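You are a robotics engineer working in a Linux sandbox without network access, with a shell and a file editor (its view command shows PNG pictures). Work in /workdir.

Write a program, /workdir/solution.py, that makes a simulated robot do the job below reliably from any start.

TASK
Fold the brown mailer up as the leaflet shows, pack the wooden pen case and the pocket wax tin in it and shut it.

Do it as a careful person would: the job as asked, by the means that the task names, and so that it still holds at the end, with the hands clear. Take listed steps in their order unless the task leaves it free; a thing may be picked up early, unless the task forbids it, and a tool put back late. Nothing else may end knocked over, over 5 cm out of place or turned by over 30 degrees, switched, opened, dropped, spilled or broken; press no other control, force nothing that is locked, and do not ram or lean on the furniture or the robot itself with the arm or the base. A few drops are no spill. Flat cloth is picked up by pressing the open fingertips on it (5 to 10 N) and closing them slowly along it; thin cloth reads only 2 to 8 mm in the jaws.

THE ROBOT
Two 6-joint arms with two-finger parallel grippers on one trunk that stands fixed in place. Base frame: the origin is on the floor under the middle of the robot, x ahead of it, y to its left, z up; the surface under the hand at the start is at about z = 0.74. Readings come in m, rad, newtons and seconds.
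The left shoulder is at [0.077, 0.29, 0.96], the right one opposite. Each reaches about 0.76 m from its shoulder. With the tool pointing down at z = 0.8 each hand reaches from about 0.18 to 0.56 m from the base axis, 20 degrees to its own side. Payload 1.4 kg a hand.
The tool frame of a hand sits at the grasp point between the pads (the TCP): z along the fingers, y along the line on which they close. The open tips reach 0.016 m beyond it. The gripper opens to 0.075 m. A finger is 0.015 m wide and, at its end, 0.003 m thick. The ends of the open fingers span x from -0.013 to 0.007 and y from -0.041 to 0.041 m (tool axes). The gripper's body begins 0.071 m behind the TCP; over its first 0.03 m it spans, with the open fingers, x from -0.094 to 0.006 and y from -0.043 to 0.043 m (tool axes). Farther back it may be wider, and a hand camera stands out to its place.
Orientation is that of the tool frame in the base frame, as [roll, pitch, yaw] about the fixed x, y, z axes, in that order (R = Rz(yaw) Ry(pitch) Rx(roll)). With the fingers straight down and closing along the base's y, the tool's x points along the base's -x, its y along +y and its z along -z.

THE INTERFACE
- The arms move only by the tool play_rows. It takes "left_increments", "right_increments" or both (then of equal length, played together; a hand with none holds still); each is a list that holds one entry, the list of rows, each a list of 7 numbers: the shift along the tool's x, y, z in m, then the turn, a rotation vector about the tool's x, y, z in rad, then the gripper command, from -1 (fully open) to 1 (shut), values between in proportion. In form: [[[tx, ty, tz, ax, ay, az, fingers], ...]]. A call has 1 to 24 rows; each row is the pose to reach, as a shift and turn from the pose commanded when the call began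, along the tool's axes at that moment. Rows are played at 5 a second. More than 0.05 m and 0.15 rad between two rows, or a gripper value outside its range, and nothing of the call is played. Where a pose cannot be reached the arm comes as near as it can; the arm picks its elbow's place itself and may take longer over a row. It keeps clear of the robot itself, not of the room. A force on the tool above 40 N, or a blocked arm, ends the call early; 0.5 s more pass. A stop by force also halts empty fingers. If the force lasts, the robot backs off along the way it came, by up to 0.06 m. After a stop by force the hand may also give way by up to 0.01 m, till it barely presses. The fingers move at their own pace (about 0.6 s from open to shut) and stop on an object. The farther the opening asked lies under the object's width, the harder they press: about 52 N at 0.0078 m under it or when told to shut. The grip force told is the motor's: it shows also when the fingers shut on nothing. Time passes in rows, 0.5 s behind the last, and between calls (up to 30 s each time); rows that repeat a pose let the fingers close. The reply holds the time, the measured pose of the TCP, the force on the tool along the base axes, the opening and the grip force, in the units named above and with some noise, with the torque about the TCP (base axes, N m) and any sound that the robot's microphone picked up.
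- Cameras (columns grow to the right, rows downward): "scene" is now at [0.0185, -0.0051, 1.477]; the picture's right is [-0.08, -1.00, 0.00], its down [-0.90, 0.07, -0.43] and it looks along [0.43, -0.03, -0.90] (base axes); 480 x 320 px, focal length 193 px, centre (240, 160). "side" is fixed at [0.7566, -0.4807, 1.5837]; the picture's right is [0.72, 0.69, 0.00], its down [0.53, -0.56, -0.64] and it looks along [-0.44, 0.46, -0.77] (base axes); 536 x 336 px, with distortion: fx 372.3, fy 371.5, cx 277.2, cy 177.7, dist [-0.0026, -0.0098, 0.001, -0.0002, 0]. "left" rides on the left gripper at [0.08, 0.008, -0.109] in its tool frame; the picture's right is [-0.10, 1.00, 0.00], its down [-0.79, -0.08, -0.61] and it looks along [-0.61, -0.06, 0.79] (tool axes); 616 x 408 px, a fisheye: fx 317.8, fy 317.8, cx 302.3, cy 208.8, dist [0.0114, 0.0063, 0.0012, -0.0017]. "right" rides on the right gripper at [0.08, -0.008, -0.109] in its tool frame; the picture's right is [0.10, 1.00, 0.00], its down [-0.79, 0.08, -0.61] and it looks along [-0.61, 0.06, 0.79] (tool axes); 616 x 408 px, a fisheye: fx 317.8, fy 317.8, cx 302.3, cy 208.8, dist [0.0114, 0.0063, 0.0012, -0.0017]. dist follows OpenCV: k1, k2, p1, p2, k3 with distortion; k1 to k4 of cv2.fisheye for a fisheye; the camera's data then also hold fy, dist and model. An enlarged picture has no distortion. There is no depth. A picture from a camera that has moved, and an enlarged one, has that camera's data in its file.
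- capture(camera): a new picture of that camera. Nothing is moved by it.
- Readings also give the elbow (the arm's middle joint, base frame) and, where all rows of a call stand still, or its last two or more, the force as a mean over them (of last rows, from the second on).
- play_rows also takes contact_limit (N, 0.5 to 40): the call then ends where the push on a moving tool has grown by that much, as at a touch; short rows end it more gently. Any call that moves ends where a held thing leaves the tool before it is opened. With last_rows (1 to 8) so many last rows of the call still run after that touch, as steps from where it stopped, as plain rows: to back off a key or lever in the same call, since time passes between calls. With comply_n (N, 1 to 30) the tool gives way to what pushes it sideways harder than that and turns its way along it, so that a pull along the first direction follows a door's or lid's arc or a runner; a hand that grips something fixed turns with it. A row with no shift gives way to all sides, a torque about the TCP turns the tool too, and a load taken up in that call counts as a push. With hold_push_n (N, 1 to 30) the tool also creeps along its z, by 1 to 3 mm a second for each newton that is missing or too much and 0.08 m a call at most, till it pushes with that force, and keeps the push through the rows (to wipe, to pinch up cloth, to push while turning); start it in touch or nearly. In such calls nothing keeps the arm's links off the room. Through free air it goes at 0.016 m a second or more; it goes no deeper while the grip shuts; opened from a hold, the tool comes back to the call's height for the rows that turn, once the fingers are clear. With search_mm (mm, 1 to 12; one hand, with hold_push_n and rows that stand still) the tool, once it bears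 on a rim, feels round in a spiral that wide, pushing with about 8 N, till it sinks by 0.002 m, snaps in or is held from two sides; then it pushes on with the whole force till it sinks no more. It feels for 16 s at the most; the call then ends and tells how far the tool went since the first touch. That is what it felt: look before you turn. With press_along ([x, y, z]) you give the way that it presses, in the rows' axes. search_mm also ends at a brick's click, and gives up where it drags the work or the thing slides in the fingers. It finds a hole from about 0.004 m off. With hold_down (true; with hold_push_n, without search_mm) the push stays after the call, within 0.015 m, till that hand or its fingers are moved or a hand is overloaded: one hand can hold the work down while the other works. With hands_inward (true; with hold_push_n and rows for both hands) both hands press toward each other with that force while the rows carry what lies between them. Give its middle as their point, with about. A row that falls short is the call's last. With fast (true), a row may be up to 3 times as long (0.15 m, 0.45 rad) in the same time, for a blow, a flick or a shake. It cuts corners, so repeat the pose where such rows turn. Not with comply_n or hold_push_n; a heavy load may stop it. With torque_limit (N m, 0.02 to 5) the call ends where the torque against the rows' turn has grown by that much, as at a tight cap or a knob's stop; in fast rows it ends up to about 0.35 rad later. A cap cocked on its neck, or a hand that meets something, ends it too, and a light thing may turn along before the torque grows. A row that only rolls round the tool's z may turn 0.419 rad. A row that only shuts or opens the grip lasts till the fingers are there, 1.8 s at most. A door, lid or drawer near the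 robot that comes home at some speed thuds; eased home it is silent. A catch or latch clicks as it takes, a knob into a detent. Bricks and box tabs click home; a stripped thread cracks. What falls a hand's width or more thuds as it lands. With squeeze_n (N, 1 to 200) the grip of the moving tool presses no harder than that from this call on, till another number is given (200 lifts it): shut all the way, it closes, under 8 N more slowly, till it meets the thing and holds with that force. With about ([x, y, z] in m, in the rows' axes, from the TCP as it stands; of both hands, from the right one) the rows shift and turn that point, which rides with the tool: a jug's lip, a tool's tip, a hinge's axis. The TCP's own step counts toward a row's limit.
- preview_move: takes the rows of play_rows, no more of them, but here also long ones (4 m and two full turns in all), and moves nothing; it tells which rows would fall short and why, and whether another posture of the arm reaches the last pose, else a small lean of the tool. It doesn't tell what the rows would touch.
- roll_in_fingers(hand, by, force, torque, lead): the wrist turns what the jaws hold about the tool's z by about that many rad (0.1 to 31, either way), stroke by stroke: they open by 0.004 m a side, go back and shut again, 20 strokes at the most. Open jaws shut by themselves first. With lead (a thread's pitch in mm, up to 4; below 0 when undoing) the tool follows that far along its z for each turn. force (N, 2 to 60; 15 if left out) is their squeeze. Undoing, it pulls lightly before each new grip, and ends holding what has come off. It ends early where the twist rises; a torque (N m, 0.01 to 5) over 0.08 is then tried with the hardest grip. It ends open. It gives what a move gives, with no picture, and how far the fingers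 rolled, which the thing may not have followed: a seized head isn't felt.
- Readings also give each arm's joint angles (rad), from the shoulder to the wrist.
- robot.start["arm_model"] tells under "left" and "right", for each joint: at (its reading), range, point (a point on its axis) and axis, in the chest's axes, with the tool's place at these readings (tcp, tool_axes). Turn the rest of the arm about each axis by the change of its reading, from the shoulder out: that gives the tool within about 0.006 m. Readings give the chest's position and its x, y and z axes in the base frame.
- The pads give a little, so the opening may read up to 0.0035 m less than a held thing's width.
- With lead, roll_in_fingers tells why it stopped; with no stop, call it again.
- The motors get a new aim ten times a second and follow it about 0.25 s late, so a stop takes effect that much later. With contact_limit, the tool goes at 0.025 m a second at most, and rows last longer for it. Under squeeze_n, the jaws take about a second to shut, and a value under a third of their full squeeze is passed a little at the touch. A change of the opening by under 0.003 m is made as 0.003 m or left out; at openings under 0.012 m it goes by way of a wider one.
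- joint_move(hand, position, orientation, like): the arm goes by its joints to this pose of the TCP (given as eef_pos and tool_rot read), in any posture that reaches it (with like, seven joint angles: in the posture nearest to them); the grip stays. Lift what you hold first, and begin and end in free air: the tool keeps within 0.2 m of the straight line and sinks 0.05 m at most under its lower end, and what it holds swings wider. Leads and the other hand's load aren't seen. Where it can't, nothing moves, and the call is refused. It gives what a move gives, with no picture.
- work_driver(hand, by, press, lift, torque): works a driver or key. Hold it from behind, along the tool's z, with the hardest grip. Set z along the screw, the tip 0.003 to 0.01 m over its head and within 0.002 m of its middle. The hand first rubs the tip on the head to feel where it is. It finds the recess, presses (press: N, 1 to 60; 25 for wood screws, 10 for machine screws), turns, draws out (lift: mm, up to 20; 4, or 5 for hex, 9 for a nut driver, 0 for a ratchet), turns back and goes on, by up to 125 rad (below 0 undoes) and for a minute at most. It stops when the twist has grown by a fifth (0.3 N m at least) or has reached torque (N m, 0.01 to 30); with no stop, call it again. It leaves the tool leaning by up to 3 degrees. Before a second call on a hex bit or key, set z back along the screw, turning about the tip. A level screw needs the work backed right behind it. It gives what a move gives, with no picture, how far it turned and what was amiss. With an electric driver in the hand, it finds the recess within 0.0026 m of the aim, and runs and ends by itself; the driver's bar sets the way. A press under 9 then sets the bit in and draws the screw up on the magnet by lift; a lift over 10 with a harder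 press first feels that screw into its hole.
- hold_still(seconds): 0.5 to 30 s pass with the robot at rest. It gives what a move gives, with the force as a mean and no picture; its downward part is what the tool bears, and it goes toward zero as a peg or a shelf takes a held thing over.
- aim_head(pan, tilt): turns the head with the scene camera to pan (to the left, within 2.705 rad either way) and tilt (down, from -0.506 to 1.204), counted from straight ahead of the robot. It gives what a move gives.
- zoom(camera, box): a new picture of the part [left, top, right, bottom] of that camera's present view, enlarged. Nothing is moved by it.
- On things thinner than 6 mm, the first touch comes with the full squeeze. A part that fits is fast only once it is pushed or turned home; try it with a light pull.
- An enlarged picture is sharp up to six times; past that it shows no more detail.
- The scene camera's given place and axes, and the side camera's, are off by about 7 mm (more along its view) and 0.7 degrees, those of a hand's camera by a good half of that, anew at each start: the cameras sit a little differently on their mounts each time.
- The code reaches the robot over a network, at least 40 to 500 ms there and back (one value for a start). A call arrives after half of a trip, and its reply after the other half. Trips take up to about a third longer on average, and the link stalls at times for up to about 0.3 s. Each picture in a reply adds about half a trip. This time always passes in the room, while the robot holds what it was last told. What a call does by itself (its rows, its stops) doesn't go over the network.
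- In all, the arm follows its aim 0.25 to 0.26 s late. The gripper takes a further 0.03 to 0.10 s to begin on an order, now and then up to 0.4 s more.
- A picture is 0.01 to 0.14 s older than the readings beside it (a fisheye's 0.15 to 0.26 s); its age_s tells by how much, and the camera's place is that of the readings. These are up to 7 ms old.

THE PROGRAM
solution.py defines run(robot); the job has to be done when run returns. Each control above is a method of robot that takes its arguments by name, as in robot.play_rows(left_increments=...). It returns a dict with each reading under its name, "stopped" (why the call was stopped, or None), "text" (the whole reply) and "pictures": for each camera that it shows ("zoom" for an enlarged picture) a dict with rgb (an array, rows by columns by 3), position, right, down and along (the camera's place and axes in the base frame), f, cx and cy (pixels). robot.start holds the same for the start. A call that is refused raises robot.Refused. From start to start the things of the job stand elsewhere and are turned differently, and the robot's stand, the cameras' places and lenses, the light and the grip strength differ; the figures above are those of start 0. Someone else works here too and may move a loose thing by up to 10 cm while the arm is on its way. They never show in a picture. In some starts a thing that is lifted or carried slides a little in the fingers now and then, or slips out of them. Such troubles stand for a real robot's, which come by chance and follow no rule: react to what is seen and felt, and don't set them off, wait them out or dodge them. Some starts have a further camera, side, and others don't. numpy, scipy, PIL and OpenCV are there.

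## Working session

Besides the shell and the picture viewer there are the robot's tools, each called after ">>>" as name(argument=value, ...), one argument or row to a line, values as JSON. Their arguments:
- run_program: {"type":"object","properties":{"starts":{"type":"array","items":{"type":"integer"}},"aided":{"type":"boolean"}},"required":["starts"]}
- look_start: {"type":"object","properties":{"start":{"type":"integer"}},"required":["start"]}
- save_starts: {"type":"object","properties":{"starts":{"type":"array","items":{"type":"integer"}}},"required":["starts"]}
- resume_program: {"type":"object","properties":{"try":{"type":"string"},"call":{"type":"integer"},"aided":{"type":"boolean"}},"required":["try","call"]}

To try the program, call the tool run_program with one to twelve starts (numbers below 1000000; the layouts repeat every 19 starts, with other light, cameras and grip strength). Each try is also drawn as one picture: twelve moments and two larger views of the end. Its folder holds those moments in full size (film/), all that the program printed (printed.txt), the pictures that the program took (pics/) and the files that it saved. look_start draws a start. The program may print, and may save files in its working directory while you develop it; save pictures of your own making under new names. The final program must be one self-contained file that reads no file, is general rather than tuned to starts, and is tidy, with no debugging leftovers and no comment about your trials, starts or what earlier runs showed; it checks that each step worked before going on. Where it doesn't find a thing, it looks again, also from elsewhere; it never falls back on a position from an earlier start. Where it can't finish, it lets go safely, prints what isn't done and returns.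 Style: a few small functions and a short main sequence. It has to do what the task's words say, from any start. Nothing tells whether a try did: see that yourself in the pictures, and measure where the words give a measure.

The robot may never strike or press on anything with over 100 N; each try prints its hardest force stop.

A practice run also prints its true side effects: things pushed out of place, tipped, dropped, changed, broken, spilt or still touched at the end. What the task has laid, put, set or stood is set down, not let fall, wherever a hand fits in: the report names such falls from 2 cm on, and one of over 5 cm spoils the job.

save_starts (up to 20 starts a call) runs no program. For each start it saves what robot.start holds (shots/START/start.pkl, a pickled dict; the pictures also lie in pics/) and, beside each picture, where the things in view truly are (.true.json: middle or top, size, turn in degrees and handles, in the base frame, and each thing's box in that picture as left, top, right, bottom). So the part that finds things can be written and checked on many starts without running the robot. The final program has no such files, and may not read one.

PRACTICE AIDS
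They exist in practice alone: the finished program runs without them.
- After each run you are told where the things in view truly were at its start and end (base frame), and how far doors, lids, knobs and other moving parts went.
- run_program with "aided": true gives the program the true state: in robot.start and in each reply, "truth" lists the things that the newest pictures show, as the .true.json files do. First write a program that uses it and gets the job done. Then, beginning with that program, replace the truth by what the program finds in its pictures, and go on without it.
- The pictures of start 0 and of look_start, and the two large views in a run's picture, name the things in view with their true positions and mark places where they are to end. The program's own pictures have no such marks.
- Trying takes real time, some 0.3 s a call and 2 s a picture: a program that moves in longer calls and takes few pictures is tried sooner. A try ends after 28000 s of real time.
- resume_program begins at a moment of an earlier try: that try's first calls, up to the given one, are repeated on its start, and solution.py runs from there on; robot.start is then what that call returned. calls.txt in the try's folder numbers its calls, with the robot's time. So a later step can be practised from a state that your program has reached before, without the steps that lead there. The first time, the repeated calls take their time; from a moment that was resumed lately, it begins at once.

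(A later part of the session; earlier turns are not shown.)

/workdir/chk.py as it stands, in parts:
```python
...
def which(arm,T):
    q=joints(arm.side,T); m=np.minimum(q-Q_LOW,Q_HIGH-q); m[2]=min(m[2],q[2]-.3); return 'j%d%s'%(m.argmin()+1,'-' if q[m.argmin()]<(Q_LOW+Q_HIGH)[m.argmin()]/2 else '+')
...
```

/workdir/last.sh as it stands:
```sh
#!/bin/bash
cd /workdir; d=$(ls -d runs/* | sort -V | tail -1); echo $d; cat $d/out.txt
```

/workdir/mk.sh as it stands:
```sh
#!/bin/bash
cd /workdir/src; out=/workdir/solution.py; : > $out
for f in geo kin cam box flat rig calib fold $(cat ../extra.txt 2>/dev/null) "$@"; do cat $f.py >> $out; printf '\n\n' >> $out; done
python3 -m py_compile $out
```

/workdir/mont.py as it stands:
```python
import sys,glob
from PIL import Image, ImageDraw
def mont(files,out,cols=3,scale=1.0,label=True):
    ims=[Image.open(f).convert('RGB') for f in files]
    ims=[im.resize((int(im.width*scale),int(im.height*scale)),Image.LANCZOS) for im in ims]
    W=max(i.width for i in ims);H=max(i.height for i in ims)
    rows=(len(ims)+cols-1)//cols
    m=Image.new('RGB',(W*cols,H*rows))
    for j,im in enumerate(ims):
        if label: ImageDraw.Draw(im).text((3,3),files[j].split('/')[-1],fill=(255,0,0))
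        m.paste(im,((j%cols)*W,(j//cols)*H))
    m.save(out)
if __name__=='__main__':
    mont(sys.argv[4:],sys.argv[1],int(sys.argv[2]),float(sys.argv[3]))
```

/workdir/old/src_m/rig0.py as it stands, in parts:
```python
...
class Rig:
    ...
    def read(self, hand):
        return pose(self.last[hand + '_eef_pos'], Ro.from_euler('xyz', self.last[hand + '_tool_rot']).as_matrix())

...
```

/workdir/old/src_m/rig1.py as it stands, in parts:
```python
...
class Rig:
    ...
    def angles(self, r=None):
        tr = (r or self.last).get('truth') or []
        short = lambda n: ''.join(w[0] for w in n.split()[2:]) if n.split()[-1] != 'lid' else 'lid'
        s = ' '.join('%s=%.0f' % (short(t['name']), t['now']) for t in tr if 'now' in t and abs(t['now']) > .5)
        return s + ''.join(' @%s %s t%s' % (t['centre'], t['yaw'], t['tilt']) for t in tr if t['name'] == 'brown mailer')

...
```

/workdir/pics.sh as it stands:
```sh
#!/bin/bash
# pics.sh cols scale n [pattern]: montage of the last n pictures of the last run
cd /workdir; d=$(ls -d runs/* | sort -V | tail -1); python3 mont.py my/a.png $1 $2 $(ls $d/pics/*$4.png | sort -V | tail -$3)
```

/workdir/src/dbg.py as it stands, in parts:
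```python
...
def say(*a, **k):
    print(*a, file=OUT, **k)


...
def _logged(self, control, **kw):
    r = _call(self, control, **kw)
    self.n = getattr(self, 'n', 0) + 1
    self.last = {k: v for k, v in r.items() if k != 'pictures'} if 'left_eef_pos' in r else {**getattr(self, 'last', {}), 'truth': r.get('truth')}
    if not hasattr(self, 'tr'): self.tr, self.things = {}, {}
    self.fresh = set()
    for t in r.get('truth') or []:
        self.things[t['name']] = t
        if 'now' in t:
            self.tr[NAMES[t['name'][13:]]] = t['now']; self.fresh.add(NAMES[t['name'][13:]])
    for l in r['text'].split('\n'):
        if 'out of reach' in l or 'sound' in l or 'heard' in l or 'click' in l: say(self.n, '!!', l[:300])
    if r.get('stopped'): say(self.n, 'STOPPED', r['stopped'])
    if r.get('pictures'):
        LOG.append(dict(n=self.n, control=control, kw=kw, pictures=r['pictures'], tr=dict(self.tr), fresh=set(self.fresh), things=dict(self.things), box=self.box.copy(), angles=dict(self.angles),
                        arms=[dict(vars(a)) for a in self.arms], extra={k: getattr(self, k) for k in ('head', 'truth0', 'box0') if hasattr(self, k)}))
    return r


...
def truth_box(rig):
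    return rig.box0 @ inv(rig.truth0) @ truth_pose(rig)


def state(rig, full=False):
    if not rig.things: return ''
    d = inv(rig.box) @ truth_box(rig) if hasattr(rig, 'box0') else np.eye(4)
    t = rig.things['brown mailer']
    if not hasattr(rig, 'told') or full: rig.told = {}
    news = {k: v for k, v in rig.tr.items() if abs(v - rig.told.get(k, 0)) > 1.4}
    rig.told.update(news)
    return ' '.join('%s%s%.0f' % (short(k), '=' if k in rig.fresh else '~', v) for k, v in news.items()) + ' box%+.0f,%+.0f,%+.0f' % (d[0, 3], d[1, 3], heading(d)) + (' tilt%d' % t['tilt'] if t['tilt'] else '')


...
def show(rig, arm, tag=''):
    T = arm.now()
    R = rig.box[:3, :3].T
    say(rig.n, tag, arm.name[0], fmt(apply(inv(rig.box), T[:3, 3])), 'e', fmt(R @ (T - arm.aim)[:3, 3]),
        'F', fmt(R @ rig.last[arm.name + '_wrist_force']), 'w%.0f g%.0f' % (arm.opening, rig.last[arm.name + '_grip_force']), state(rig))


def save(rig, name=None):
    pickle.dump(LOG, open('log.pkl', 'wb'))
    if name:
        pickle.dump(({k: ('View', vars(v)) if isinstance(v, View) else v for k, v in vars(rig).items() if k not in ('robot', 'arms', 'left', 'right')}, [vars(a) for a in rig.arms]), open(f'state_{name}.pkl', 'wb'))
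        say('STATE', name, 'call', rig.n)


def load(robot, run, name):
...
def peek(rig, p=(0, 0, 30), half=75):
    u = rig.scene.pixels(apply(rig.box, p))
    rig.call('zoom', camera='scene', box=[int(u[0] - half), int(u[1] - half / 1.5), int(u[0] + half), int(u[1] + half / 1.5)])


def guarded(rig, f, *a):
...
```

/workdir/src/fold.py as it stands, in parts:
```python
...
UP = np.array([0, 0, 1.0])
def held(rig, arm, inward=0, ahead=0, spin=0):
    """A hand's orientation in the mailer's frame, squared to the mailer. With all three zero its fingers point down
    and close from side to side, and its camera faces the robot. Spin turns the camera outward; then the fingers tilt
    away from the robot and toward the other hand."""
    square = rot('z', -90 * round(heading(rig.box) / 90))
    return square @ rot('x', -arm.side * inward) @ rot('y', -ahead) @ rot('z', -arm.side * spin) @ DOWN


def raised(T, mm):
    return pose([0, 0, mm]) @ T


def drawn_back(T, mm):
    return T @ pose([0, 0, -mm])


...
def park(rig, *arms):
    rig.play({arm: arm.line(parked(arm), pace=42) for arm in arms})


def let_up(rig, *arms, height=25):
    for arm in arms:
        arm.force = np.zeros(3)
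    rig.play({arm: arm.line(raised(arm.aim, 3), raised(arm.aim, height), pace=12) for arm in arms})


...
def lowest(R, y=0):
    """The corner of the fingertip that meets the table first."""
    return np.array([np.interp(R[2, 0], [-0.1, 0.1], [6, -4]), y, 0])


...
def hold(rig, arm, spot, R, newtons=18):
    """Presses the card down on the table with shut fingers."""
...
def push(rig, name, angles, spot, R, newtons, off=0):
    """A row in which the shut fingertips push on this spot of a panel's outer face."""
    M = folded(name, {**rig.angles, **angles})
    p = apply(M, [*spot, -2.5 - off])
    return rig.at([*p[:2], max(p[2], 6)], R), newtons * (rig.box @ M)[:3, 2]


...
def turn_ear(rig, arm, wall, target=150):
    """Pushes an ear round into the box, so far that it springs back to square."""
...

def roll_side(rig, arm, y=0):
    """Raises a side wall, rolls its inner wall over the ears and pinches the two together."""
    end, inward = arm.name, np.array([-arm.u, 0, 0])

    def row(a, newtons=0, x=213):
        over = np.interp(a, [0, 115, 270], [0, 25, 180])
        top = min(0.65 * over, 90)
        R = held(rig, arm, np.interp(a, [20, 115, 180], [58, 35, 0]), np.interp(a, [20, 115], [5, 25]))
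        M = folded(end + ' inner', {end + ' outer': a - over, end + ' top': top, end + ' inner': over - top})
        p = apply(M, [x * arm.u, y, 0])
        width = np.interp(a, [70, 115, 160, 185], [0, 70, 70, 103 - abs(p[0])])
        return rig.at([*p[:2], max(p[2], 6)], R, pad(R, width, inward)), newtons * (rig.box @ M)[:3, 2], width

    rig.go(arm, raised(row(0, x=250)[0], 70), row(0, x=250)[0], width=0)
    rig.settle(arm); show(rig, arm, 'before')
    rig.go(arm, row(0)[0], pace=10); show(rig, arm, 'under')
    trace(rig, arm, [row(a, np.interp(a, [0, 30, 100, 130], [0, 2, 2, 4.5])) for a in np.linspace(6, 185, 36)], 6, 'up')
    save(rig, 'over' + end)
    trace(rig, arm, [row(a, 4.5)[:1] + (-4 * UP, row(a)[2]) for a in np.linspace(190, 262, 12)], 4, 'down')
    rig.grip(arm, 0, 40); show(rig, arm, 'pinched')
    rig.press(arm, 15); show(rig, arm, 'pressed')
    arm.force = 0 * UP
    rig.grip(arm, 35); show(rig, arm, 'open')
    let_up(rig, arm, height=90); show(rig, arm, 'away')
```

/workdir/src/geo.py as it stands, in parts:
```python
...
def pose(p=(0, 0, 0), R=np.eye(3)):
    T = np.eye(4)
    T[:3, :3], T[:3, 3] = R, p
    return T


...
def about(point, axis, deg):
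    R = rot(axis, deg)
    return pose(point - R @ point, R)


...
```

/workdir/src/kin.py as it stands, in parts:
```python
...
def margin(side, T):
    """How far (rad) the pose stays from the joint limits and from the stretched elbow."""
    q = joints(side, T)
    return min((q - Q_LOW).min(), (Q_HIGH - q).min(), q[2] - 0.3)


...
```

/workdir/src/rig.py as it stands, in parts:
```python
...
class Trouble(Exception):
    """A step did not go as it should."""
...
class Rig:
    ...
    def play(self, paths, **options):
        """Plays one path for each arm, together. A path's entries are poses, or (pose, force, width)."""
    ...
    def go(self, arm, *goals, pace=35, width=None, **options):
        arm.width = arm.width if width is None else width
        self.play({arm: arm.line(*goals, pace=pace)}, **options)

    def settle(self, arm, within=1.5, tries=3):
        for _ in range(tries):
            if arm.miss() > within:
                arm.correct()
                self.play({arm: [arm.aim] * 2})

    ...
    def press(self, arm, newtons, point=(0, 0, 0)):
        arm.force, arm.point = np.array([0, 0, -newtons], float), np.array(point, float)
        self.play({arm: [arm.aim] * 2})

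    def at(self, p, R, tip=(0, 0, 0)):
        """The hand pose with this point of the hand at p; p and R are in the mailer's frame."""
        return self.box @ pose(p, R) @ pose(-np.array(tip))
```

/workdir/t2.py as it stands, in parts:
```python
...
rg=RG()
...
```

```bash
cd /workdir
python3 - <<'E'
p='/workdir/src/fold.py'; s=open(p).read()
s=s.replace('''def roll_side(''','''def rock(rig, arm, ends, angle=36):
    """Takes the mailer by its front wall and tips it toward each end, so that the table bends that side up a little."""
    grip = pose([30 * arm.u, -57.5, 28], held(rig, arm, 18, 0, 90))
    T = rig.box @ grip
    rig.go(arm, raised(T, 150), drawn_back(T, 50), width=45)
    rig.go(arm, T, pace=15)
    rig.grip(arm, 0); show(rig, arm, 'gripped')
    for end in ends:
        path = [rig.box @ about(np.array([100.7 * end.u, 0, 0]), 'y', a * end.u) @ grip for a in np.linspace(0, angle, 8)]
        rig.play({arm: [(T, -3 * UP) for T in path + path[-1:] * 4]}); show(rig, arm, 'tipped')
        rig.play({arm: [(T, 0 * UP) for T in path[::-1]]}); show(rig, arm, 'back')
    rig.settle(arm, 2)
    rig.grip(arm, 40)
    rig.go(arm, drawn_back(T, 60), raised(drawn_back(T, 60), 60), pace=20); show(rig, arm, 'left')


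def roll_side(''')
open(p,'w').write(s)
E
cat > src/e10.py <<'E'
def main(rig):
    L, R = rig.arms
    let_up(rig, R, height=110); park(rig, R)
    hold(rig, L, (-45, 0), held(rig, L, 25, 10, 90))
    for wall in ('back', 'front'):
        turn_ear(rig, R, wall)
    let_up(rig, L, height=110); park(rig, L, R); peek(rig, half=80)
    rig.box = truth_box(rig)
    save(rig, 'ears')
    if min(rig.tr['right back ear'], rig.tr['right front ear']) < 60: raise Trouble('ears')
    rock(rig, L, rig.arms)
    park(rig, L); peek(rig, half=80)
    rig.box = truth_box(rig)
    save(rig, 'rocked')
    if rig.tr['left outer'] < 6: raise Trouble('rock')
    hold(rig, R, (45, 0), held(rig, R, 25, 10, 90))
    save(rig, 'held')
    roll_side(rig, L)
    park(rig, L); peek(rig, half=80); say(state(rig))


def run(robot):
    guarded(load(robot, 36, 'ears'), main)
E
./mk.sh dbg e10; python3 - <<'E'
exec(open('/workdir/t2.py').read().split("if __name__")[0])
for x in (360,385,420):
  rg.box=BOX(x)
  grip = pose([-30, -57.5, 28], held(rg, L, 18, 0, 90))
  for u in (-1,1):
    print(x,u,[(round(margin(1,T),2),which(L,T)) for T in [rg.box @ about(np.array([100.7 * u, 0, 0]), 'y', a * u) @ grip for a in (0,18,36,45)]])
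E
```

```text
360 -1 [(np.float64(1.02), 'j3+'), (np.float64(0.75), 'j3+'), (np.float64(0.54), 'j3+'), (np.float64(0.46), 'j3+')]
360 1 [(np.float64(1.02), 'j3+'), (np.float64(0.64), 'j4+'), (np.float64(0.04), 'j4+'), (np.float64(-0.4), 'j4+')]
385 -1 [(np.float64(1.1), 'j4+'), (np.float64(0.85), 'j3+'), (np.float64(0.65), 'j3+'), (np.float64(0.52), 'j5-')]
385 1 [(np.float64(1.1), 'j4+'), (np.float64(0.6), 'j4+'), (np.float64(-0.03), 'j4+'), (np.float64(-0.39), 'j4+')]
420 -1 [(np.float64(1.03), 'j4+'), (np.float64(0.99), 'j3+'), (np.float64(0.68), 'j5-'), (np.float64(0.51), 'j5-')]
420 1 [(np.float64(1.03), 'j4+'), (np.float64(0.53), 'j4+'), (np.float64(-0.26), 'j4+'), (np.float64(-0.37), 'j4+')]
```

```bash
cd /workdir; python3 - <<'E'
p='/workdir/src/fold.py'; s=open(p).read()
a=s.index('def rock('); b=s.index('def roll_side(')
s=s[:a]+'''def rock(rig, arm, angle=38):
    """Takes the mailer by its front wall and tips it toward the hand's own end, so that the table bends that side up."""
    grip = pose([30 * arm.u, -57.5, 28], held(rig, arm, 5, 0, 90))
    path = [rig.box @ about(np.array([100.7 * arm.u, 0, 0]), 'y', a * arm.u) @ grip for a in np.linspace(0, angle, 8)]
    rig.go(arm, raised(path[0], 150), raised(path[0], 50), width=45)
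    rig.go(arm, path[0], pace=15)
    rig.grip(arm, 0); show(rig, arm, 'gripped')
    rig.play({arm: [(T, -3 * UP) for T in path + path[-1:] * 4]}); show(rig, arm, 'tipped')
    rig.play({arm: [(T, 0 * UP) for T in path[::-1]]}); show(rig, arm, 'back')
    rig.settle(arm, 2)
    rig.grip(arm, 40)
    rig.go(arm, raised(path[0], 60), raised(path[0], 130), pace=20); show(rig, arm, 'left')


'''+s[b:]
open(p,'w').write(s)
E
sed -i 's/rock(rig, L, rig.arms)/rock(rig, L)/' src/e10.py; ./mk.sh dbg e10
```

```text
(no output)
```

>>> resume_program(
  try="runs/036_start1",
  call=183,
  aided=true,
)

```text
start 1: the program ran to its end; ended at 485 s after 64 calls; force stops 1, the hardest at 47 N; side effects: order box is still touched; order box left side is still touched; order box left roll is still touched; order box left inner is still touched; picture: runs/039_start1/film.png
truly, at the start (base frame, m): brown mailer middle [0.46, -0.001, 0.741], turned -90.0 degrees; wooden pen case middle [0.541, -0.45, 0.749], turned -139.0 degrees; brown mailer inside top [0.464, -0.001, 0.743], turned -90.0 degrees; pocket wax tin middle [0.59, 0.239, 0.749], turned 50.0 degrees; brown mailer left inner wall middle [0.46, 0.197, 0.741], turned to 0.0 degrees (shut 90.0, open 0.0); brown mailer left wall top middle [0.46, 0.164, 0.741], turned to 0.0 degrees (shut 90.0, open 0.0); brown mailer left front ear middle [0.373, 0.121, 0.741], turned to -0.0 degrees (shut 90.0, open 0.0); brown mailer right inner wall middle [0.46, -0.2, 0.741], turned to 0.0 degrees (shut 90.0, open 0.0); brown mailer left outer wall middle [0.46, 0.13, 0.741], turned to -0.0 degrees (shut 90.0, open 0.0)
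truly, at the end (base frame, m): brown mailer middle [0.381, 0.006, 0.741], turned -88.0 degrees; wooden pen case middle [0.541, -0.45, 0.749], turned -139.0 degrees; brown mailer inside top [0.385, 0.006, 0.743], turned -88.0 degrees; pocket wax tin middle [0.59, 0.239, 0.749], turned 50.0 degrees; brown mailer left wall top middle [0.379, 0.104, 0.805], turned to 39.5 degrees (shut 90.0, open 0.0); brown mailer left inner wall middle [0.379, 0.082, 0.785], turned to 98.5 degrees (shut 90.0, open 0.0); brown mailer left outer wall middle [0.379, 0.106, 0.772], turned to 90.7 degrees (shut 90.0, open 0.0); brown mailer left front ear middle [0.345, 0.098, 0.772], turned to 99.6 degrees (shut 90.0, open 0.0); brown mailer right front ear middle [0.351, -0.094, 0.772], turned to 85.3 degrees (shut 90.0, open 0.0); brown mailer left back ear middle [0.419, 0.103, 0.776], turned to 93.6 degrees (shut 90.0, open 0.0); brown mailer right back ear middle [0.425, -0.092, 0.776], turned to 85.6 degrees (shut 90.0, open 0.0); brown mailer front wall middle [0.323, 0.004, 0.772], turned to 87.5 degrees (shut 90.0, open 0.0); brown mailer back wall middle [0.447, 0.008, 0.771], turned to 74.7 degrees (shut 90.0, open 0.0); brown mailer right outer wall middle [0.385, -0.126, 0.742], turned to 0.4 degrees (shut 90.0, open 0.0); brown mailer right wall top middle [0.386, -0.159, 0.742], turned to -0.0 degrees (shut 90.0, open 0.0); brown mailer left lid wing middle [0.488, 0.121, 0.844], turned to 0.1 degrees (shut 90.0, open 0.0)
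truly, parts that move: brown mailer left inner wall turns from 90 (shut) to 0 (open) degrees: 0 at the start, 0 to 98.5 on the way, 98.5 at the end; brown mailer left wall top turns from 90 (shut) to 0 (open) degrees: 0 at the start, 0 to 62.6 on the way, 39.5 at the end; brown mailer left front ear turns from 90 (shut) to 0 (open) degrees: -0 at the start, -0 to 103.6 on the way, 99.6 at the end; brown mailer right inner wall turns from 90 (shut) to 0 (open) degrees: 0 at the start, 0 to 0 on the way, -0 at the end; brown mailer left outer wall turns from 90 (shut) to 0 (open) degrees: -0 at the start, -0 to 90.8 on the way, 90.7 at the end; brown mailer front wall turns from 90 (shut) to 0 (open) degrees: 79.3 at the start, 77.1 to 90.4 on the way, 87.5 at the end; brown mailer back wall turns from 90 (shut) to 0 (open) degrees: 79.8 at the start, 73 to 84.5 on the way, 74.7 at the end; brown mailer right outer wall turns from 90 (shut) to 0 (open) degrees: 0 at the start, 0 to 0.4 on the way, 0.4 at the end
```

```bash
cd /workdir; ./last.sh | cut -c1-190
```

```text
runs/039_start1
191 hold l -39,-3,4 e 0,-3,-2 F -2,-2,25 w0 g44  box+0,+0,+0
192 before r 137,107,15 e -2,-4,-1 F 0,-4,2 w0 g39  box+0,+0,+0
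194 settled r 139,112,16 e 0,0,0 F -1,-4,3 w0 g39  box+0,+0,+0
196 ear r 128,29,25 e -1,-2,-1 F 2,4,-3 w0 g40 rbe=52 back=84 box+0,+0,+0
197 ear r 92,17,34 e -2,-1,2 F 0,2,-4 w0 g40 rbe=99 box+0,+0,+0
198 ear r 64,40,32 e 1,4,2 F 2,-1,-4 w0 g39 rbe=149 back=73 box+0,+0,+0
198 in r 64,40,32 e 1,4,2 F 2,-1,-4 w0 g39  box+0,+0,+0
199 dwell r 65,41,32 e 2,5,2 F 0,-1,-4 w0 g39  box+0,+0,+0
200 out r 129,34,27 e -1,2,1 F -1,-4,3 w0 g39 rbe=86 box+0,+0,+0
201 away r 182,7,137 e 0,4,5 F -1,0,-4 w0 g39  box+0,+0,+0
202 before r 146,-97,7 e 7,-11,-9 F 3,0,0 w0 g40  box+0,+0,+0
205 settled r 140,-90,14 e 1,-3,-2 F 1,1,3 w0 g40 rfe=-13 box+0,+0,+0
207 ear r 127,-37,22 e -2,-7,-3 F 3,-5,2 w0 g40 rfe=49 front=85 box+0,+0,+0
208 ear r 92,-18,29 e -3,-1,0 F 1,-4,1 w0 g39 rfe=110 box+0,+0,+0
209 ear r 60,-34,30 e -3,0,1 F 0,-5,1 w0 g40 rfe=148 front=81 box+0,+0,+0
209 in r 60,-34,30 e -3,0,1 F 0,-5,1 w0 g40  box+0,+0,+0
210 dwell r 60,-37,31 e -4,-3,2 F 0,-5,1 w0 g39 front=77 box+0,+0,+0
211 out r 129,-34,25 e -1,-2,0 F -2,2,-4 w0 g39 rfe=85 box+0,+0,+0
212 away r 164,-52,158 e -4,7,12 F -2,-1,-3 w0 g39  box+0,+0,+0
STATE ears call 215
218 gripped l -24,-59,28 e 6,-1,0 F 0,1,2 w2 g58 front=90 box+1,-0,-1
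219 tipped l -72,-59,65 e -10,-1,-1 F 0,2,7 w2 g57 lo=34 box-39,+1,+1 tilt34
220 back l -26,-54,29 e 4,3,1 F -4,-3,1 w2 g57 lo=14 box-3,+5,+0
225 left l -32,-55,159 e -2,2,1 F 0,0,-2 w40 g0  box-4,+4,+1
STATE rocked call 227
233 hold r 42,-2,4 e 2,-2,-3 F 3,-1,25 w0 g39 front=89 box+0,+0,-0
STATE held call 233
234 before l -251,1,5 e -1,0,-1 F 1,-3,2 w0 g44  box+0,+0,-0
235 under l -213,-1,6 e 0,-2,0 F -4,4,-4 w0 g44  box+0,+0,-0
236 up l -196,2,60 e 5,1,7 F -4,3,-2 w0 g44 li=4 lt=5 lo=31 box+0,+0,-0
237 up l -163,1,96 e 4,0,4 F -3,5,-1 w0 g44 lo=54 box+0,+0,-0
238 up l -127,0,105 e 5,-1,6 F -2,5,0 w36 g0 lfe=89 lo=81 box+0,+0,-0
239 up l -98,-2,93 e 7,-3,3 F -5,-5,1 w71 g0 li=14 lt=25 lfe=90 lo=90 lbe=92 box+0,+0,-0
240 up l -83,-2,79 e 8,-3,-2 F -3,-5,2 w71 g0 lt=55 lbe=97 box+0,+0,-0
241 up l -75,-1,66 e 2,-2,2 F -4,-6,8 w53 g0 li=32 lt=63 lbe=100 back=74 box+0,+0,-0
STATE overleft call 241
242 down l -77,-1,65 e 1,-2,16 F 1,-2,21 w50 g2 li=34 box+0,+0,-0
243 down l -80,-2,64 e 1,-3,29 F 0,-7,29 w43 g2 li=38 lt=60 lfe=92 box+0,+0,-0
244 down l -87,-3,60 e 0,-4,35 F 0,-10,34 w31 g3 li=45 lt=58 lfe=96 lbe=98 front=88 box+0,+0,-0
245 down l -93,-3,60 e 1,-3,40 F -1,-10,36 w18 g8 li=64 lt=52 lfe=104 lbe=97 box+0,+0,-0
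246 pinched l -97,-3,60 e -2,-3,40 F -3,-13,37 w12 g31 li=90 lt=44 lbe=95 box+0,+0,-0
247 STOPPED stopped in row 2 (left hand): the force on the tool passed its limit at 47 N (the readings are from after the stop); the commanded pose is now the measured one
TROUBLE stopped in row 2 (left hand): the force on the tool passed its limit at 47 N (the readings are from after the stop); the commanded pose is now the measured one
li=98 rfe=85 lt=40 lfe=100 lo=91 rbe=86 lbe=94 front=88 back=75 lid~-24 tuck~16 box+0,+0,-0
STATE end call 247
```

```bash
cd /workdir
python3 - <<'E'
p='/workdir/src/fold.py'; s=open(p).read()
s=s.replace("width = np.interp(a, [70, 115, 160, 185], [0, 70, 70, 103 - abs(p[0])])","width = min(np.interp(a, [70, 115], [0, 72]), 103 - abs(p[0]) + np.interp(a, [160, 205, 235], [45, 16, 2]))")
s=s.replace('''def roll_side(''','''def right_back(rig, arm):
    """Nudges the lid's wing from behind till the back wall stands upright."""
    name, R = arm.name + ' wing', held(rig, arm, 58, 0)
    rows = [push(rig, name, {'back': a}, (125 * arm.u, 185), R, 0)[0] for a in np.linspace(rig.angles['back'] - 10, 94, 8)]
    rig.go(arm, raised(drawn_back(rows[0], 70), 40), drawn_back(rows[0], 70), rows[0], width=0); show(rig, arm, 'behind')
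    rig.go(arm, *rows, pace=12)
    rig.settle(arm, 2); show(rig, arm, 'upright')
    rig.go(arm, rows[-3], drawn_back(rows[-3], 80)); show(rig, arm, 'away')


def roll_side(''')
s=s.replace("for a in np.linspace(6, 185, 36)], 6, 'up')","for a in np.linspace(6, 185, 36)], 3, 'up')")
s=s.replace("rig.press(arm, 15); show","rig.press(arm, 20); show")
open(p,'w').write(s)
E
cat > src/e10.py <<'E'
def main(rig):
    L, R = rig.arms
    rig.angles = {k: rig.tr[k] for k in ('front', 'back', 'lid')}
    right_back(rig, L)
    save(rig, 'upright')
    roll_side(rig, L)
    park(rig, L); peek(rig, half=60); say(state(rig))


def run(robot):
    guarded(load(robot, 39, 'held'), main)
E
./mk.sh dbg e10
```

```text
(no output)
```

>>> resume_program(
  try="runs/039_start1",
  call=233,
  aided=true,
)

```text
start 1: the program ran to its end; ended at 478 s after 11 calls; force stops 0; side effects: order box is still touched; picture: runs/040_start1/film.png
truly, at the start (base frame, m): brown mailer middle [0.46, -0.001, 0.741], turned -90.0 degrees; wooden pen case middle [0.541, -0.45, 0.749], turned -139.0 degrees; brown mailer inside top [0.464, -0.001, 0.743], turned -90.0 degrees; pocket wax tin middle [0.59, 0.239, 0.749], turned 50.0 degrees; brown mailer left inner wall middle [0.46, 0.197, 0.741], turned to 0.0 degrees (shut 90.0, open 0.0); brown mailer left wall top middle [0.46, 0.164, 0.741], turned to 0.0 degrees (shut 90.0, open 0.0); brown mailer left front ear middle [0.373, 0.121, 0.741], turned to -0.0 degrees (shut 90.0, open 0.0); brown mailer right inner wall middle [0.46, -0.2, 0.741], turned to 0.0 degrees (shut 90.0, open 0.0); brown mailer left outer wall middle [0.46, 0.13, 0.741], turned to -0.0 degrees (shut 90.0, open 0.0)
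truly, at the end (base frame, m): brown mailer middle [0.382, 0.005, 0.741], turned -89.0 degrees; wooden pen case middle [0.541, -0.45, 0.749], turned -139.0 degrees; brown mailer inside top [0.386, 0.006, 0.743], turned -89.0 degrees; pocket wax tin middle [0.59, 0.239, 0.749], turned 50.0 degrees; brown mailer left inner wall middle [0.378, 0.201, 0.766], turned to 1.2 degrees (shut 90.0, open 0.0); brown mailer left wall top middle [0.379, 0.169, 0.757], turned to 1.1 degrees (shut 90.0, open 0.0); brown mailer right front ear middle [0.351, -0.095, 0.771], turned to 85.3 degrees (shut 90.0, open 0.0); brown mailer right back ear middle [0.415, -0.093, 0.77], turned to 85.6 degrees (shut 90.0, open 0.0); brown mailer front wall middle [0.324, 0.004, 0.772], turned to 89.0 degrees (shut 90.0, open 0.0); brown mailer back wall middle [0.439, 0.007, 0.772], turned to 91.2 degrees (shut 90.0, open 0.0); brown mailer right outer wall middle [0.384, -0.126, 0.742], turned to 0.3 degrees (shut 90.0, open 0.0); brown mailer left outer wall middle [0.379, 0.136, 0.749], turned to 13.5 degrees (shut 90.0, open 0.0); brown mailer left front ear middle [0.347, 0.104, 0.771], turned to 85.3 degrees (shut 90.0, open 0.0); brown mailer left back ear middle [0.411, 0.104, 0.77], turned to 88.1 degrees (shut 90.0, open 0.0); brown mailer right wall top middle [0.385, -0.16, 0.742], turned to -0.0 degrees (shut 90.0, open 0.0); brown mailer lid middle [0.456, 0.007, 0.856], turned to -19.7 degrees (shut 90.0, open 0.0)
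truly, parts that move: brown mailer left inner wall turns from 90 (shut) to 0 (open) degrees: 0 at the start, 0 to 1.3 on the way, 1.2 at the end; brown mailer left wall top turns from 90 (shut) to 0 (open) degrees: 0 at the start, 0 to 1.2 on the way, 1.1 at the end; brown mailer left front ear turns from 90 (shut) to 0 (open) degrees: -0 at the start, -0 to 85.8 on the way, 85.3 at the end; brown mailer right inner wall turns from 90 (shut) to 0 (open) degrees: 0 at the start, 0 to 0 on the way, -0 at the end; brown mailer left outer wall turns from 90 (shut) to 0 (open) degrees: -0 at the start, -0 to 34.4 on the way, 13.5 at the end; brown mailer front wall turns from 90 (shut) to 0 (open) degrees: 79.3 at the start, 77.1 to 90.4 on the way, 89 at the end; brown mailer back wall turns from 90 (shut) to 0 (open) degrees: 79.8 at the start, 73 to 92.4 on the way, 91.2 at the end; brown mailer right outer wall turns from 90 (shut) to 0 (open) degrees: 0 at the start, 0 to 0.4 on the way, 0.3 at the end
```

```bash
cd /workdir; ./last.sh | cut -c1-190
```

```text
runs/040_start1
234 behind l -124,136,101 e 1,-3,6 F 0,1,0 w0 g43 back=78 box+1,+1,-1
238 upright l -125,81,126 e 0,1,3 F 1,-6,1 w0 g43 back=92 lid=-17 lw=5 box+1,+1,-1
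239 away l -195,101,163 e -2,3,2 F 3,-8,0 w0 g43 lid=-20 lw=1 box+1,+1,-1
STATE upright call 239
242 before l -223,1,50 e 0,0,1 F 4,-4,1 w0 g44  box+1,+1,-1
243 under l -196,0,34 e 0,-1,0 F -2,1,3 w0 g44  box+1,+1,-1
Traceback (most recent call last):
  File "solution.py", line 853, in guarded
    f(rig, *a)
  File "solution.py", line 867, in main
    roll_side(rig, L)
  File "solution.py", line 746, in roll_side
    trace(rig, arm, [row(a, np.interp(a, [0, 30, 100, 130], [0, 2, 2, 4.5])) for a in np.linspace(6, 185, 36)], 3, 'up')
  File "solution.py", line 602, in trace
    rig.play({arm: [rows[i] for i in part]}); show(rig, arm, tag)
  File "solution.py", line 393, in play
    reply = self.call('play_rows', **increments, **options)
  File "solution.py", line 773, in _logged
    r = _call(self, control, **kw)
  File "solution.py", line 369, in call
    reply = getattr(self.robot, control)(**arguments)
Refused: 2.7247159146635704 is not a number from -1 to 1

rfe=85 lfe=85 lo=14 rbe=86 lbe=88 front=89 back=91 lid=-20 tuck~16 box+1,+1,-1
STATE end call 243
```

```bash
cd /workdir; python3 - <<'E'
p='/workdir/src/fold.py'; s=open(p).read()
s=s.replace("width = min(np.interp(a, [70, 115], [0, 72]), 103 - abs(p[0]) + np.interp(a, [160, 205, 235], [45, 16, 2]))","width = np.interp(a, [70, 115, 185, 205, 235, 262], [0, 72, 72, 66, 36, 19])")
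open(p,'w').write(s)
E
cat > src/e10.py <<'E'
def main(rig):
    L, R = rig.arms
    roll_side(rig, L)
    park(rig, L); peek(rig, half=60); say(state(rig))


def run(robot):
    guarded(load(robot, 40, 'upright'), main)
E
./mk.sh dbg e10
```

```text
(no output)
```

>>> resume_program(
  try="runs/040_start1",
  call=239,
  aided=true,
)

```text
start 1: the program ran to its end; ended at 498 s after 15 calls; force stops 1, the hardest at 99 N; side effects: order box is still touched; picture: runs/041_start1/film.png
truly, at the start (base frame, m): brown mailer middle [0.46, -0.001, 0.741], turned -90.0 degrees; wooden pen case middle [0.541, -0.45, 0.749], turned -139.0 degrees; brown mailer inside top [0.464, -0.001, 0.743], turned -90.0 degrees; pocket wax tin middle [0.59, 0.239, 0.749], turned 50.0 degrees; brown mailer left inner wall middle [0.46, 0.197, 0.741], turned to 0.0 degrees (shut 90.0, open 0.0); brown mailer left wall top middle [0.46, 0.164, 0.741], turned to 0.0 degrees (shut 90.0, open 0.0); brown mailer left front ear middle [0.373, 0.121, 0.741], turned to -0.0 degrees (shut 90.0, open 0.0); brown mailer right inner wall middle [0.46, -0.2, 0.741], turned to 0.0 degrees (shut 90.0, open 0.0); brown mailer left outer wall middle [0.46, 0.13, 0.741], turned to -0.0 degrees (shut 90.0, open 0.0)
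truly, at the end (base frame, m): brown mailer middle [0.382, 0.006, 0.741], turned -89.0 degrees; wooden pen case middle [0.541, -0.45, 0.749], turned -139.0 degrees; brown mailer inside top [0.386, 0.006, 0.743], turned -89.0 degrees; pocket wax tin middle [0.59, 0.239, 0.749], turned 50.0 degrees; brown mailer left front ear middle [0.346, 0.102, 0.772], turned to 89.5 degrees (shut 90.0, open 0.0); brown mailer left outer wall middle [0.38, 0.107, 0.772], turned to 89.7 degrees (shut 90.0, open 0.0); brown mailer left inner wall middle [0.38, 0.099, 0.774], turned to 102.4 degrees (shut 90.0, open 0.0); brown mailer left wall top middle [0.38, 0.103, 0.803], turned to 76.7 degrees (shut 90.0, open 0.0); brown mailer left back ear middle [0.412, 0.104, 0.77], turned to 89.5 degrees (shut 90.0, open 0.0); brown mailer right front ear middle [0.35, -0.095, 0.772], turned to 85.2 degrees (shut 90.0, open 0.0); brown mailer right back ear middle [0.415, -0.093, 0.77], turned to 85.6 degrees (shut 90.0, open 0.0); brown mailer front wall middle [0.323, 0.004, 0.772], turned to 86.8 degrees (shut 90.0, open 0.0); brown mailer back wall middle [0.439, 0.007, 0.772], turned to 91.0 degrees (shut 90.0, open 0.0); brown mailer right outer wall middle [0.385, -0.126, 0.742], turned to 0.3 degrees (shut 90.0, open 0.0); brown mailer right wall top middle [0.385, -0.16, 0.742], turned to -0.0 degrees (shut 90.0, open 0.0); brown mailer lid middle [0.456, 0.007, 0.856], turned to -19.8 degrees (shut 90.0, open 0.0)
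truly, parts that move: brown mailer left inner wall turns from 90 (shut) to 0 (open) degrees: 0 at the start, 0 to 109.2 on the way, 102.4 at the end; brown mailer left wall top turns from 90 (shut) to 0 (open) degrees: 0 at the start, 0 to 98.4 on the way, 76.7 at the end; brown mailer left front ear turns from 90 (shut) to 0 (open) degrees: -0 at the start, -0 to 90 on the way, 89.5 at the end; brown mailer right inner wall turns from 90 (shut) to 0 (open) degrees: 0 at the start, 0 to 0 on the way, -0 at the end; brown mailer left outer wall turns from 90 (shut) to 0 (open) degrees: -0 at the start, -0 to 90.4 on the way, 89.7 at the end; brown mailer right front ear turns from 90 (shut) to 0 (open) degrees: 85.3 at the start, 85.2 to 85.3 on the way, 85.2 at the end; brown mailer right back ear turns from 90 (shut) to 0 (open) degrees: 85.6 at the start, 85.6 to 85.6 on the way, 85.6 at the end; brown mailer front wall turns from 90 (shut) to 0 (open) degrees: 89 at the start, 86.8 to 89 on the way, 86.8 at the end
```

```bash
cd /workdir; ./last.sh | cut -c1-190; ./pics.sh 1 1.5 1 zoom
```

```text
runs/041_start1
243 before l -250,0,5 e 0,-1,-2 F 1,1,2 w0 g44  box+1,+1,-1
244 under l -213,0,7 e 0,-1,1 F -4,4,-3 w0 g43  box+1,+1,-1
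245 up l -163,1,97 e 4,0,5 F -3,4,-2 w0 g44 li=5 lt=6 lo=55 box+1,+1,-1
246 up l -99,-3,92 e 7,-3,3 F -3,-4,0 w72 g0 li=14 lt=26 lfe=90 lo=90 box+1,+1,-1
247 up l -85,-3,55 e 1,-4,-9 F 0,0,4 w72 g1 lt=94 lo=86 box+1,+1,-1
STATE overleft call 247
248 down l -83,-3,43 e 3,-4,-6 F 0,1,4 w66 g0 li=30 lt=89 box+1,+1,-1
249 down l -79,-1,30 e 5,-2,-4 F 0,2,3 w48 g1 li=34 lt=98 lo=89 box+0,+1,-1
250 down l -89,-1,21 e -1,-2,-3 F 1,1,6 w30 g1 li=57 box+0,+1,-1
251 down l -94,0,20 e 2,-1,1 F 1,1,8 w20 g6 li=86 lt=81 back=91 box+1,+1,-1
252 pinched l -98,-1,20 e -3,-2,0 F 1,1,7 w9 g29 li=109 lt=71 front=87 box+1,+1,-1
253 pressed l -101,-4,17 e -5,-5,-2 F -2,-2,25 w9 g31  box+1,+1,-1
254 STOPPED stopped in row 2 (left hand): the force on the tool passed its limit at 99 N (the readings are from after the stop); the commanded pose is now the measured one
TROUBLE stopped in row 2 (left hand): the force on the tool passed its limit at 99 N (the readings are from after the stop); the commanded pose is now the measured one
li=102 rfe=85 lt=77 lfe=90 lo=90 rbe=86 lbe=90 front=87 back=91 lid=-20 tuck~16 box+0,+1,-1
STATE end call 254ls: cannot access 'runs/041_start1/pics/*zoom.png': No such file or directory
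Traceback (most recent call last):
  File "/workdir/mont.py", line 14, in <module>
    mont(sys.argv[4:],sys.argv[1],int(sys.argv[2]),float(sys.argv[3]))
    ~~~~^^^^^^^^^^^^^^^^^^^^^^^^^^^^^^^^^^^^^^^^^^^^^^^^^^^^^^^^^^^^^^
  File "/workdir/mont.py", line 6, in mont
    W=max(i.width for i in ims);H=max(i.height for i in ims)
ValueError: max() iterable argument is empty
```

```bash
cd /workdir
python3 - <<'E'
p='/workdir/src/fold.py'; s=open(p).read()
a=s.index("    rig.press(arm, 20); show")
s=s[:a]+'''    rig.press(arm, 0)
    rig.grip(arm, 35); show(rig, arm, 'open')
    let_up(rig, arm, height=62); show(rig, arm, 'away')
    save(rig, 'rolled' + end)
    R = held(rig, arm, 10, 20, 0)
    rig.go(arm, rig.at([96.5 * arm.u, 0, 76], R, lowest(R)), width=0, squeeze_n=200)
    rig.settle(arm, 1)
    rig.go(arm, rig.at([96.5 * arm.u, 0, 65], R, lowest(R)), pace=5)
    for newtons in (5, 10, 16, 22, 28):
        rig.press(arm, newtons, lowest(R)); show(rig, arm, 'top')
    let_up(rig, arm, height=70); show(rig, arm, 'away')
'''
open(p,'w').write(s)
p='/workdir/src/dbg.py'; s=open(p).read()
s=s.replace("    if r.get('stopped'):","    extra = set(r) - getattr(self, 'keys', set(r)) - {'truth'}; self.keys = getattr(self, 'keys', set()) | set(r)\n    if extra: say(self.n, 'KEYS', {k: r[k] for k in extra})\n    if r.get('stopped'):")
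open(p,'w').write(s)
E
./mk.sh dbg e10
```

```text
(no output)
```

>>> resume_program(
  try="runs/040_start1",
  call=239,
  aided=true,
)

```text
start 1: the program ran to its end; ended at 515 s after 29 calls; force stops 0; side effects: order box is still touched; picture: runs/042_start1/film.png
truly, at the start (base frame, m): brown mailer middle [0.46, -0.001, 0.741], turned -90.0 degrees; wooden pen case middle [0.541, -0.45, 0.749], turned -139.0 degrees; brown mailer inside top [0.464, -0.001, 0.743], turned -90.0 degrees; pocket wax tin middle [0.59, 0.239, 0.749], turned 50.0 degrees; brown mailer left inner wall middle [0.46, 0.197, 0.741], turned to 0.0 degrees (shut 90.0, open 0.0); brown mailer left wall top middle [0.46, 0.164, 0.741], turned to 0.0 degrees (shut 90.0, open 0.0); brown mailer left front ear middle [0.373, 0.121, 0.741], turned to -0.0 degrees (shut 90.0, open 0.0); brown mailer right inner wall middle [0.46, -0.2, 0.741], turned to 0.0 degrees (shut 90.0, open 0.0); brown mailer left outer wall middle [0.46, 0.13, 0.741], turned to -0.0 degrees (shut 90.0, open 0.0)
truly, at the end (base frame, m): brown mailer middle [0.382, 0.006, 0.741], turned -89.0 degrees; wooden pen case middle [0.541, -0.45, 0.749], turned -139.0 degrees; brown mailer inside top [0.386, 0.006, 0.743], turned -89.0 degrees; pocket wax tin middle [0.59, 0.239, 0.749], turned 50.0 degrees; brown mailer right front ear middle [0.35, -0.095, 0.772], turned to 85.2 degrees (shut 90.0, open 0.0); brown mailer right back ear middle [0.416, -0.093, 0.77], turned to 85.6 degrees (shut 90.0, open 0.0); brown mailer front wall middle [0.323, 0.004, 0.772], turned to 86.9 degrees (shut 90.0, open 0.0); brown mailer back wall middle [0.439, 0.007, 0.772], turned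 to 91.0 degrees (shut 90.0, open 0.0); brown mailer right outer wall middle [0.385, -0.126, 0.742], turned to 0.3 degrees (shut 90.0, open 0.0); brown mailer right wall top middle [0.385, -0.16, 0.742], turned to -0.0 degrees (shut 90.0, open 0.0); brown mailer lid middle [0.456, 0.007, 0.855], turned to -19.8 degrees (shut 90.0, open 0.0); brown mailer right lid wing middle [0.459, -0.105, 0.856], turned to -1.3 degrees (shut 90.0, open 0.0); brown mailer left inner wall middle [0.38, 0.099, 0.775], turned to 109.0 degrees (shut 90.0, open 0.0); brown mailer left outer wall middle [0.38, 0.106, 0.772], turned to 89.9 degrees (shut 90.0, open 0.0); brown mailer left front ear middle [0.347, 0.102, 0.772], turned to 89.5 degrees (shut 90.0, open 0.0); brown mailer left back ear middle [0.412, 0.104, 0.77], turned to 89.6 degrees (shut 90.0, open 0.0)
truly, parts that move: brown mailer left inner wall turns from 90 (shut) to 0 (open) degrees: 0 at the start, 0 to 109.2 on the way, 109 at the end; brown mailer left wall top turns from 90 (shut) to 0 (open) degrees: 0 at the start, 0 to 98.4 on the way, 69.4 at the end; brown mailer left front ear turns from 90 (shut) to 0 (open) degrees: -0 at the start, -0 to 90 on the way, 89.5 at the end; brown mailer right inner wall turns from 90 (shut) to 0 (open) degrees: 0 at the start, 0 to 0 on the way, -0 at the end; brown mailer left outer wall turns from 90 (shut) to 0 (open) degrees: -0 at the start, -0 to 90.4 on the way, 89.9 at the end; brown mailer right front ear turns from 90 (shut) to 0 (open) degrees: 85.3 at the start, 85.2 to 85.3 on the way, 85.2 at the end; brown mailer right back ear turns from 90 (shut) to 0 (open) degrees: 85.6 at the start, 85.6 to 85.6 on the way, 85.6 at the end; brown mailer front wall turns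 from 90 (shut) to 0 (open) degrees: 89 at the start, 86.9 to 89 on the way, 86.9 at the end
```

```bash
cd /workdir; ./last.sh | cut -c1-190; ./pics.sh 1 1.5 1 zoom
```

```text
runs/042_start1
243 before l -250,0,5 e 0,-1,-2 F 1,1,2 w0 g44  box+1,+1,-1
244 under l -212,0,7 e 1,-1,1 F -3,2,-3 w0 g43  box+1,+1,-1
245 up l -163,1,97 e 4,0,5 F -3,4,-2 w0 g44 li=5 lt=6 lo=54 box+1,+1,-1
246 up l -99,-3,91 e 7,-4,2 F -3,-4,0 w72 g0 li=14 lt=26 lfe=90 lo=90 box+1,+1,-1
247 up l -85,-3,56 e 1,-4,-8 F 0,0,4 w72 g1 li=12 lt=94 lo=86 box+1,+1,-1
STATE overleft call 247
248 down l -83,-3,44 e 3,-4,-5 F 0,1,4 w66 g0 li=29 lt=90 box+1,+1,-1
249 down l -79,-2,30 e 5,-2,-5 F 0,1,3 w48 g1 li=34 lt=98 lo=89 box+0,+1,-1
250 down l -89,-1,21 e -1,-2,-3 F 1,1,6 w30 g1 li=57 box+0,+1,-1
251 down l -94,-1,21 e 2,-2,1 F 1,1,8 w20 g20 li=86 lt=81 back=91 box+1,+1,-1
252 KEYS {'right_mean force': [-2.7, -3.1, 24.82], 'left_mean force': [0.68, -0.9, 6.89]}
252 pinched l -98,-1,20 e -3,-2,1 F 1,0,5 w9 g32 li=109 lt=71 front=87 box+1,+1,-1
254 open l -98,7,23 e -2,6,4 F 0,-1,-2 w35 g0 lt=69 box+1,+1,-1
255 away l -100,5,83 e -4,4,2 F -1,-1,-3 w35 g0  box+1,+1,-1
STATE rolledleft call 255
261 top l -98,4,67 e -1,-2,0 F 2,0,8 w0 g44  box+0,+1,-1
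262 top l -99,4,67 e -2,-2,0 F 1,-3,14 w0 g44  box+0,+1,-1
263 top l -99,3,66 e -2,-3,-1 F -1,-1,21 w0 g44  box+0,+1,-1
264 top l -101,0,62 e -5,-6,-5 F 0,-1,26 w0 g44  box+0,+1,-1
265 top l -102,-1,61 e -5,-6,-6 F -1,-3,33 w0 g44  box+0,+1,-1
266 away l -95,7,139 e 2,2,2 F 0,-1,-3 w0 g44  box+0,+1,-1
268 KEYS {'4.00 times; it has an f, cx and cy of its own': ''}
 box+0,+1,-1
li=109 rfe=85 lt~69 lfe=90 lo=90 rbe=86 lbe=90 front=87 back=91 lid=-20 tuck~16 box+0,+1,-1
STATE end call 268
```

View /workdir/my/a.png

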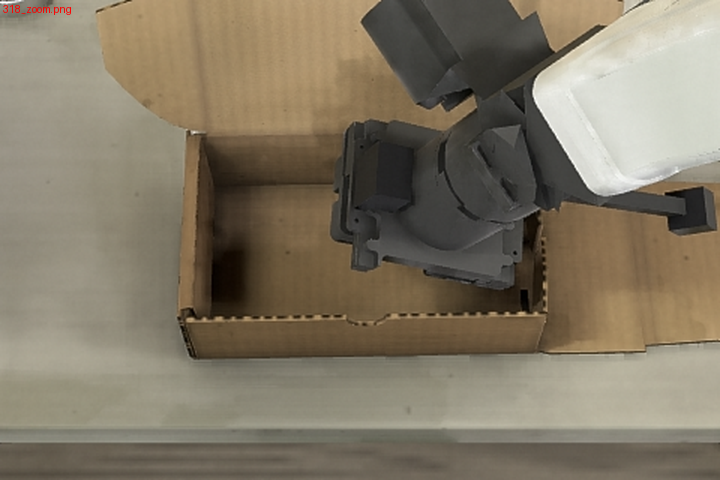

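```bash
cd /workdir; cat > src/e10.py <<'E'
def main(rig):
    arm, other = rig.arms
    def T(lean, z=14): return rig.at([97.3 * arm.u, 0, z], held(rig, arm, -lean, 22, 0))
    rig.go(arm, T(0, 80), T(0), pace=12, width=35); rig.settle(arm)
    rig.grip(arm, 0, 20); show(rig, arm, 'pinched')
    for n in (8, 15, 22):
        rig.press(arm, n); show(rig, arm, 'press')
    for a in (5, 10, 15):
        rig.go(arm, T(a)); show(rig, arm, 'lean')
    rig.press(arm, 0); show(rig, arm, 'eased')
    rig.go(arm, T(0)); show(rig, arm, 'straight')
    rig.grip(arm, 35); show(rig, arm, 'open')
    let_up(rig, arm, height=68); show(rig, arm, 'away')
    R = held(rig, arm, 10, 20, 0)
    rig.go(arm, rig.at([95 * arm.u, 0, 76], R, lowest(R)), width=0, squeeze_n=200)
    rig.settle(arm, 1)
    rig.go(arm, rig.at([95 * arm.u, 0, 65], R, lowest(R)), pace=5)
    for newtons in (8, 16, 22, 28):
        rig.press(arm, newtons, lowest(R)); show(rig, arm, 'top'); say(rig.last['text'].split('\n')[:2]) if newtons == 28 else 0
    let_up(rig, arm, height=70); show(rig, arm, 'away')
    park(rig, arm); peek(rig, half=60)


def run(robot):
    guarded(load(robot, 42, 'rolledleft'), main)
E
python3 - <<'E'
p='/workdir/src/dbg.py'; s=open(p).read()
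s=s.replace("    if extra: say(self.n, 'KEYS', {k: r[k] for k in extra})","    extra = {k for k in extra if 'mean force' not in k and 'times' not in k}\n    if extra: say(self.n, 'KEYS', {k: r[k] for k in extra})")
s=s.replace("if abs(v - rig.told.get(k, 0)) > 1.4}","if abs(v - rig.told.get(k, 0)) > 1.4}")
open(p,'w').write(s)
E
./mk.sh dbg e10
```

```text
(no output)
```

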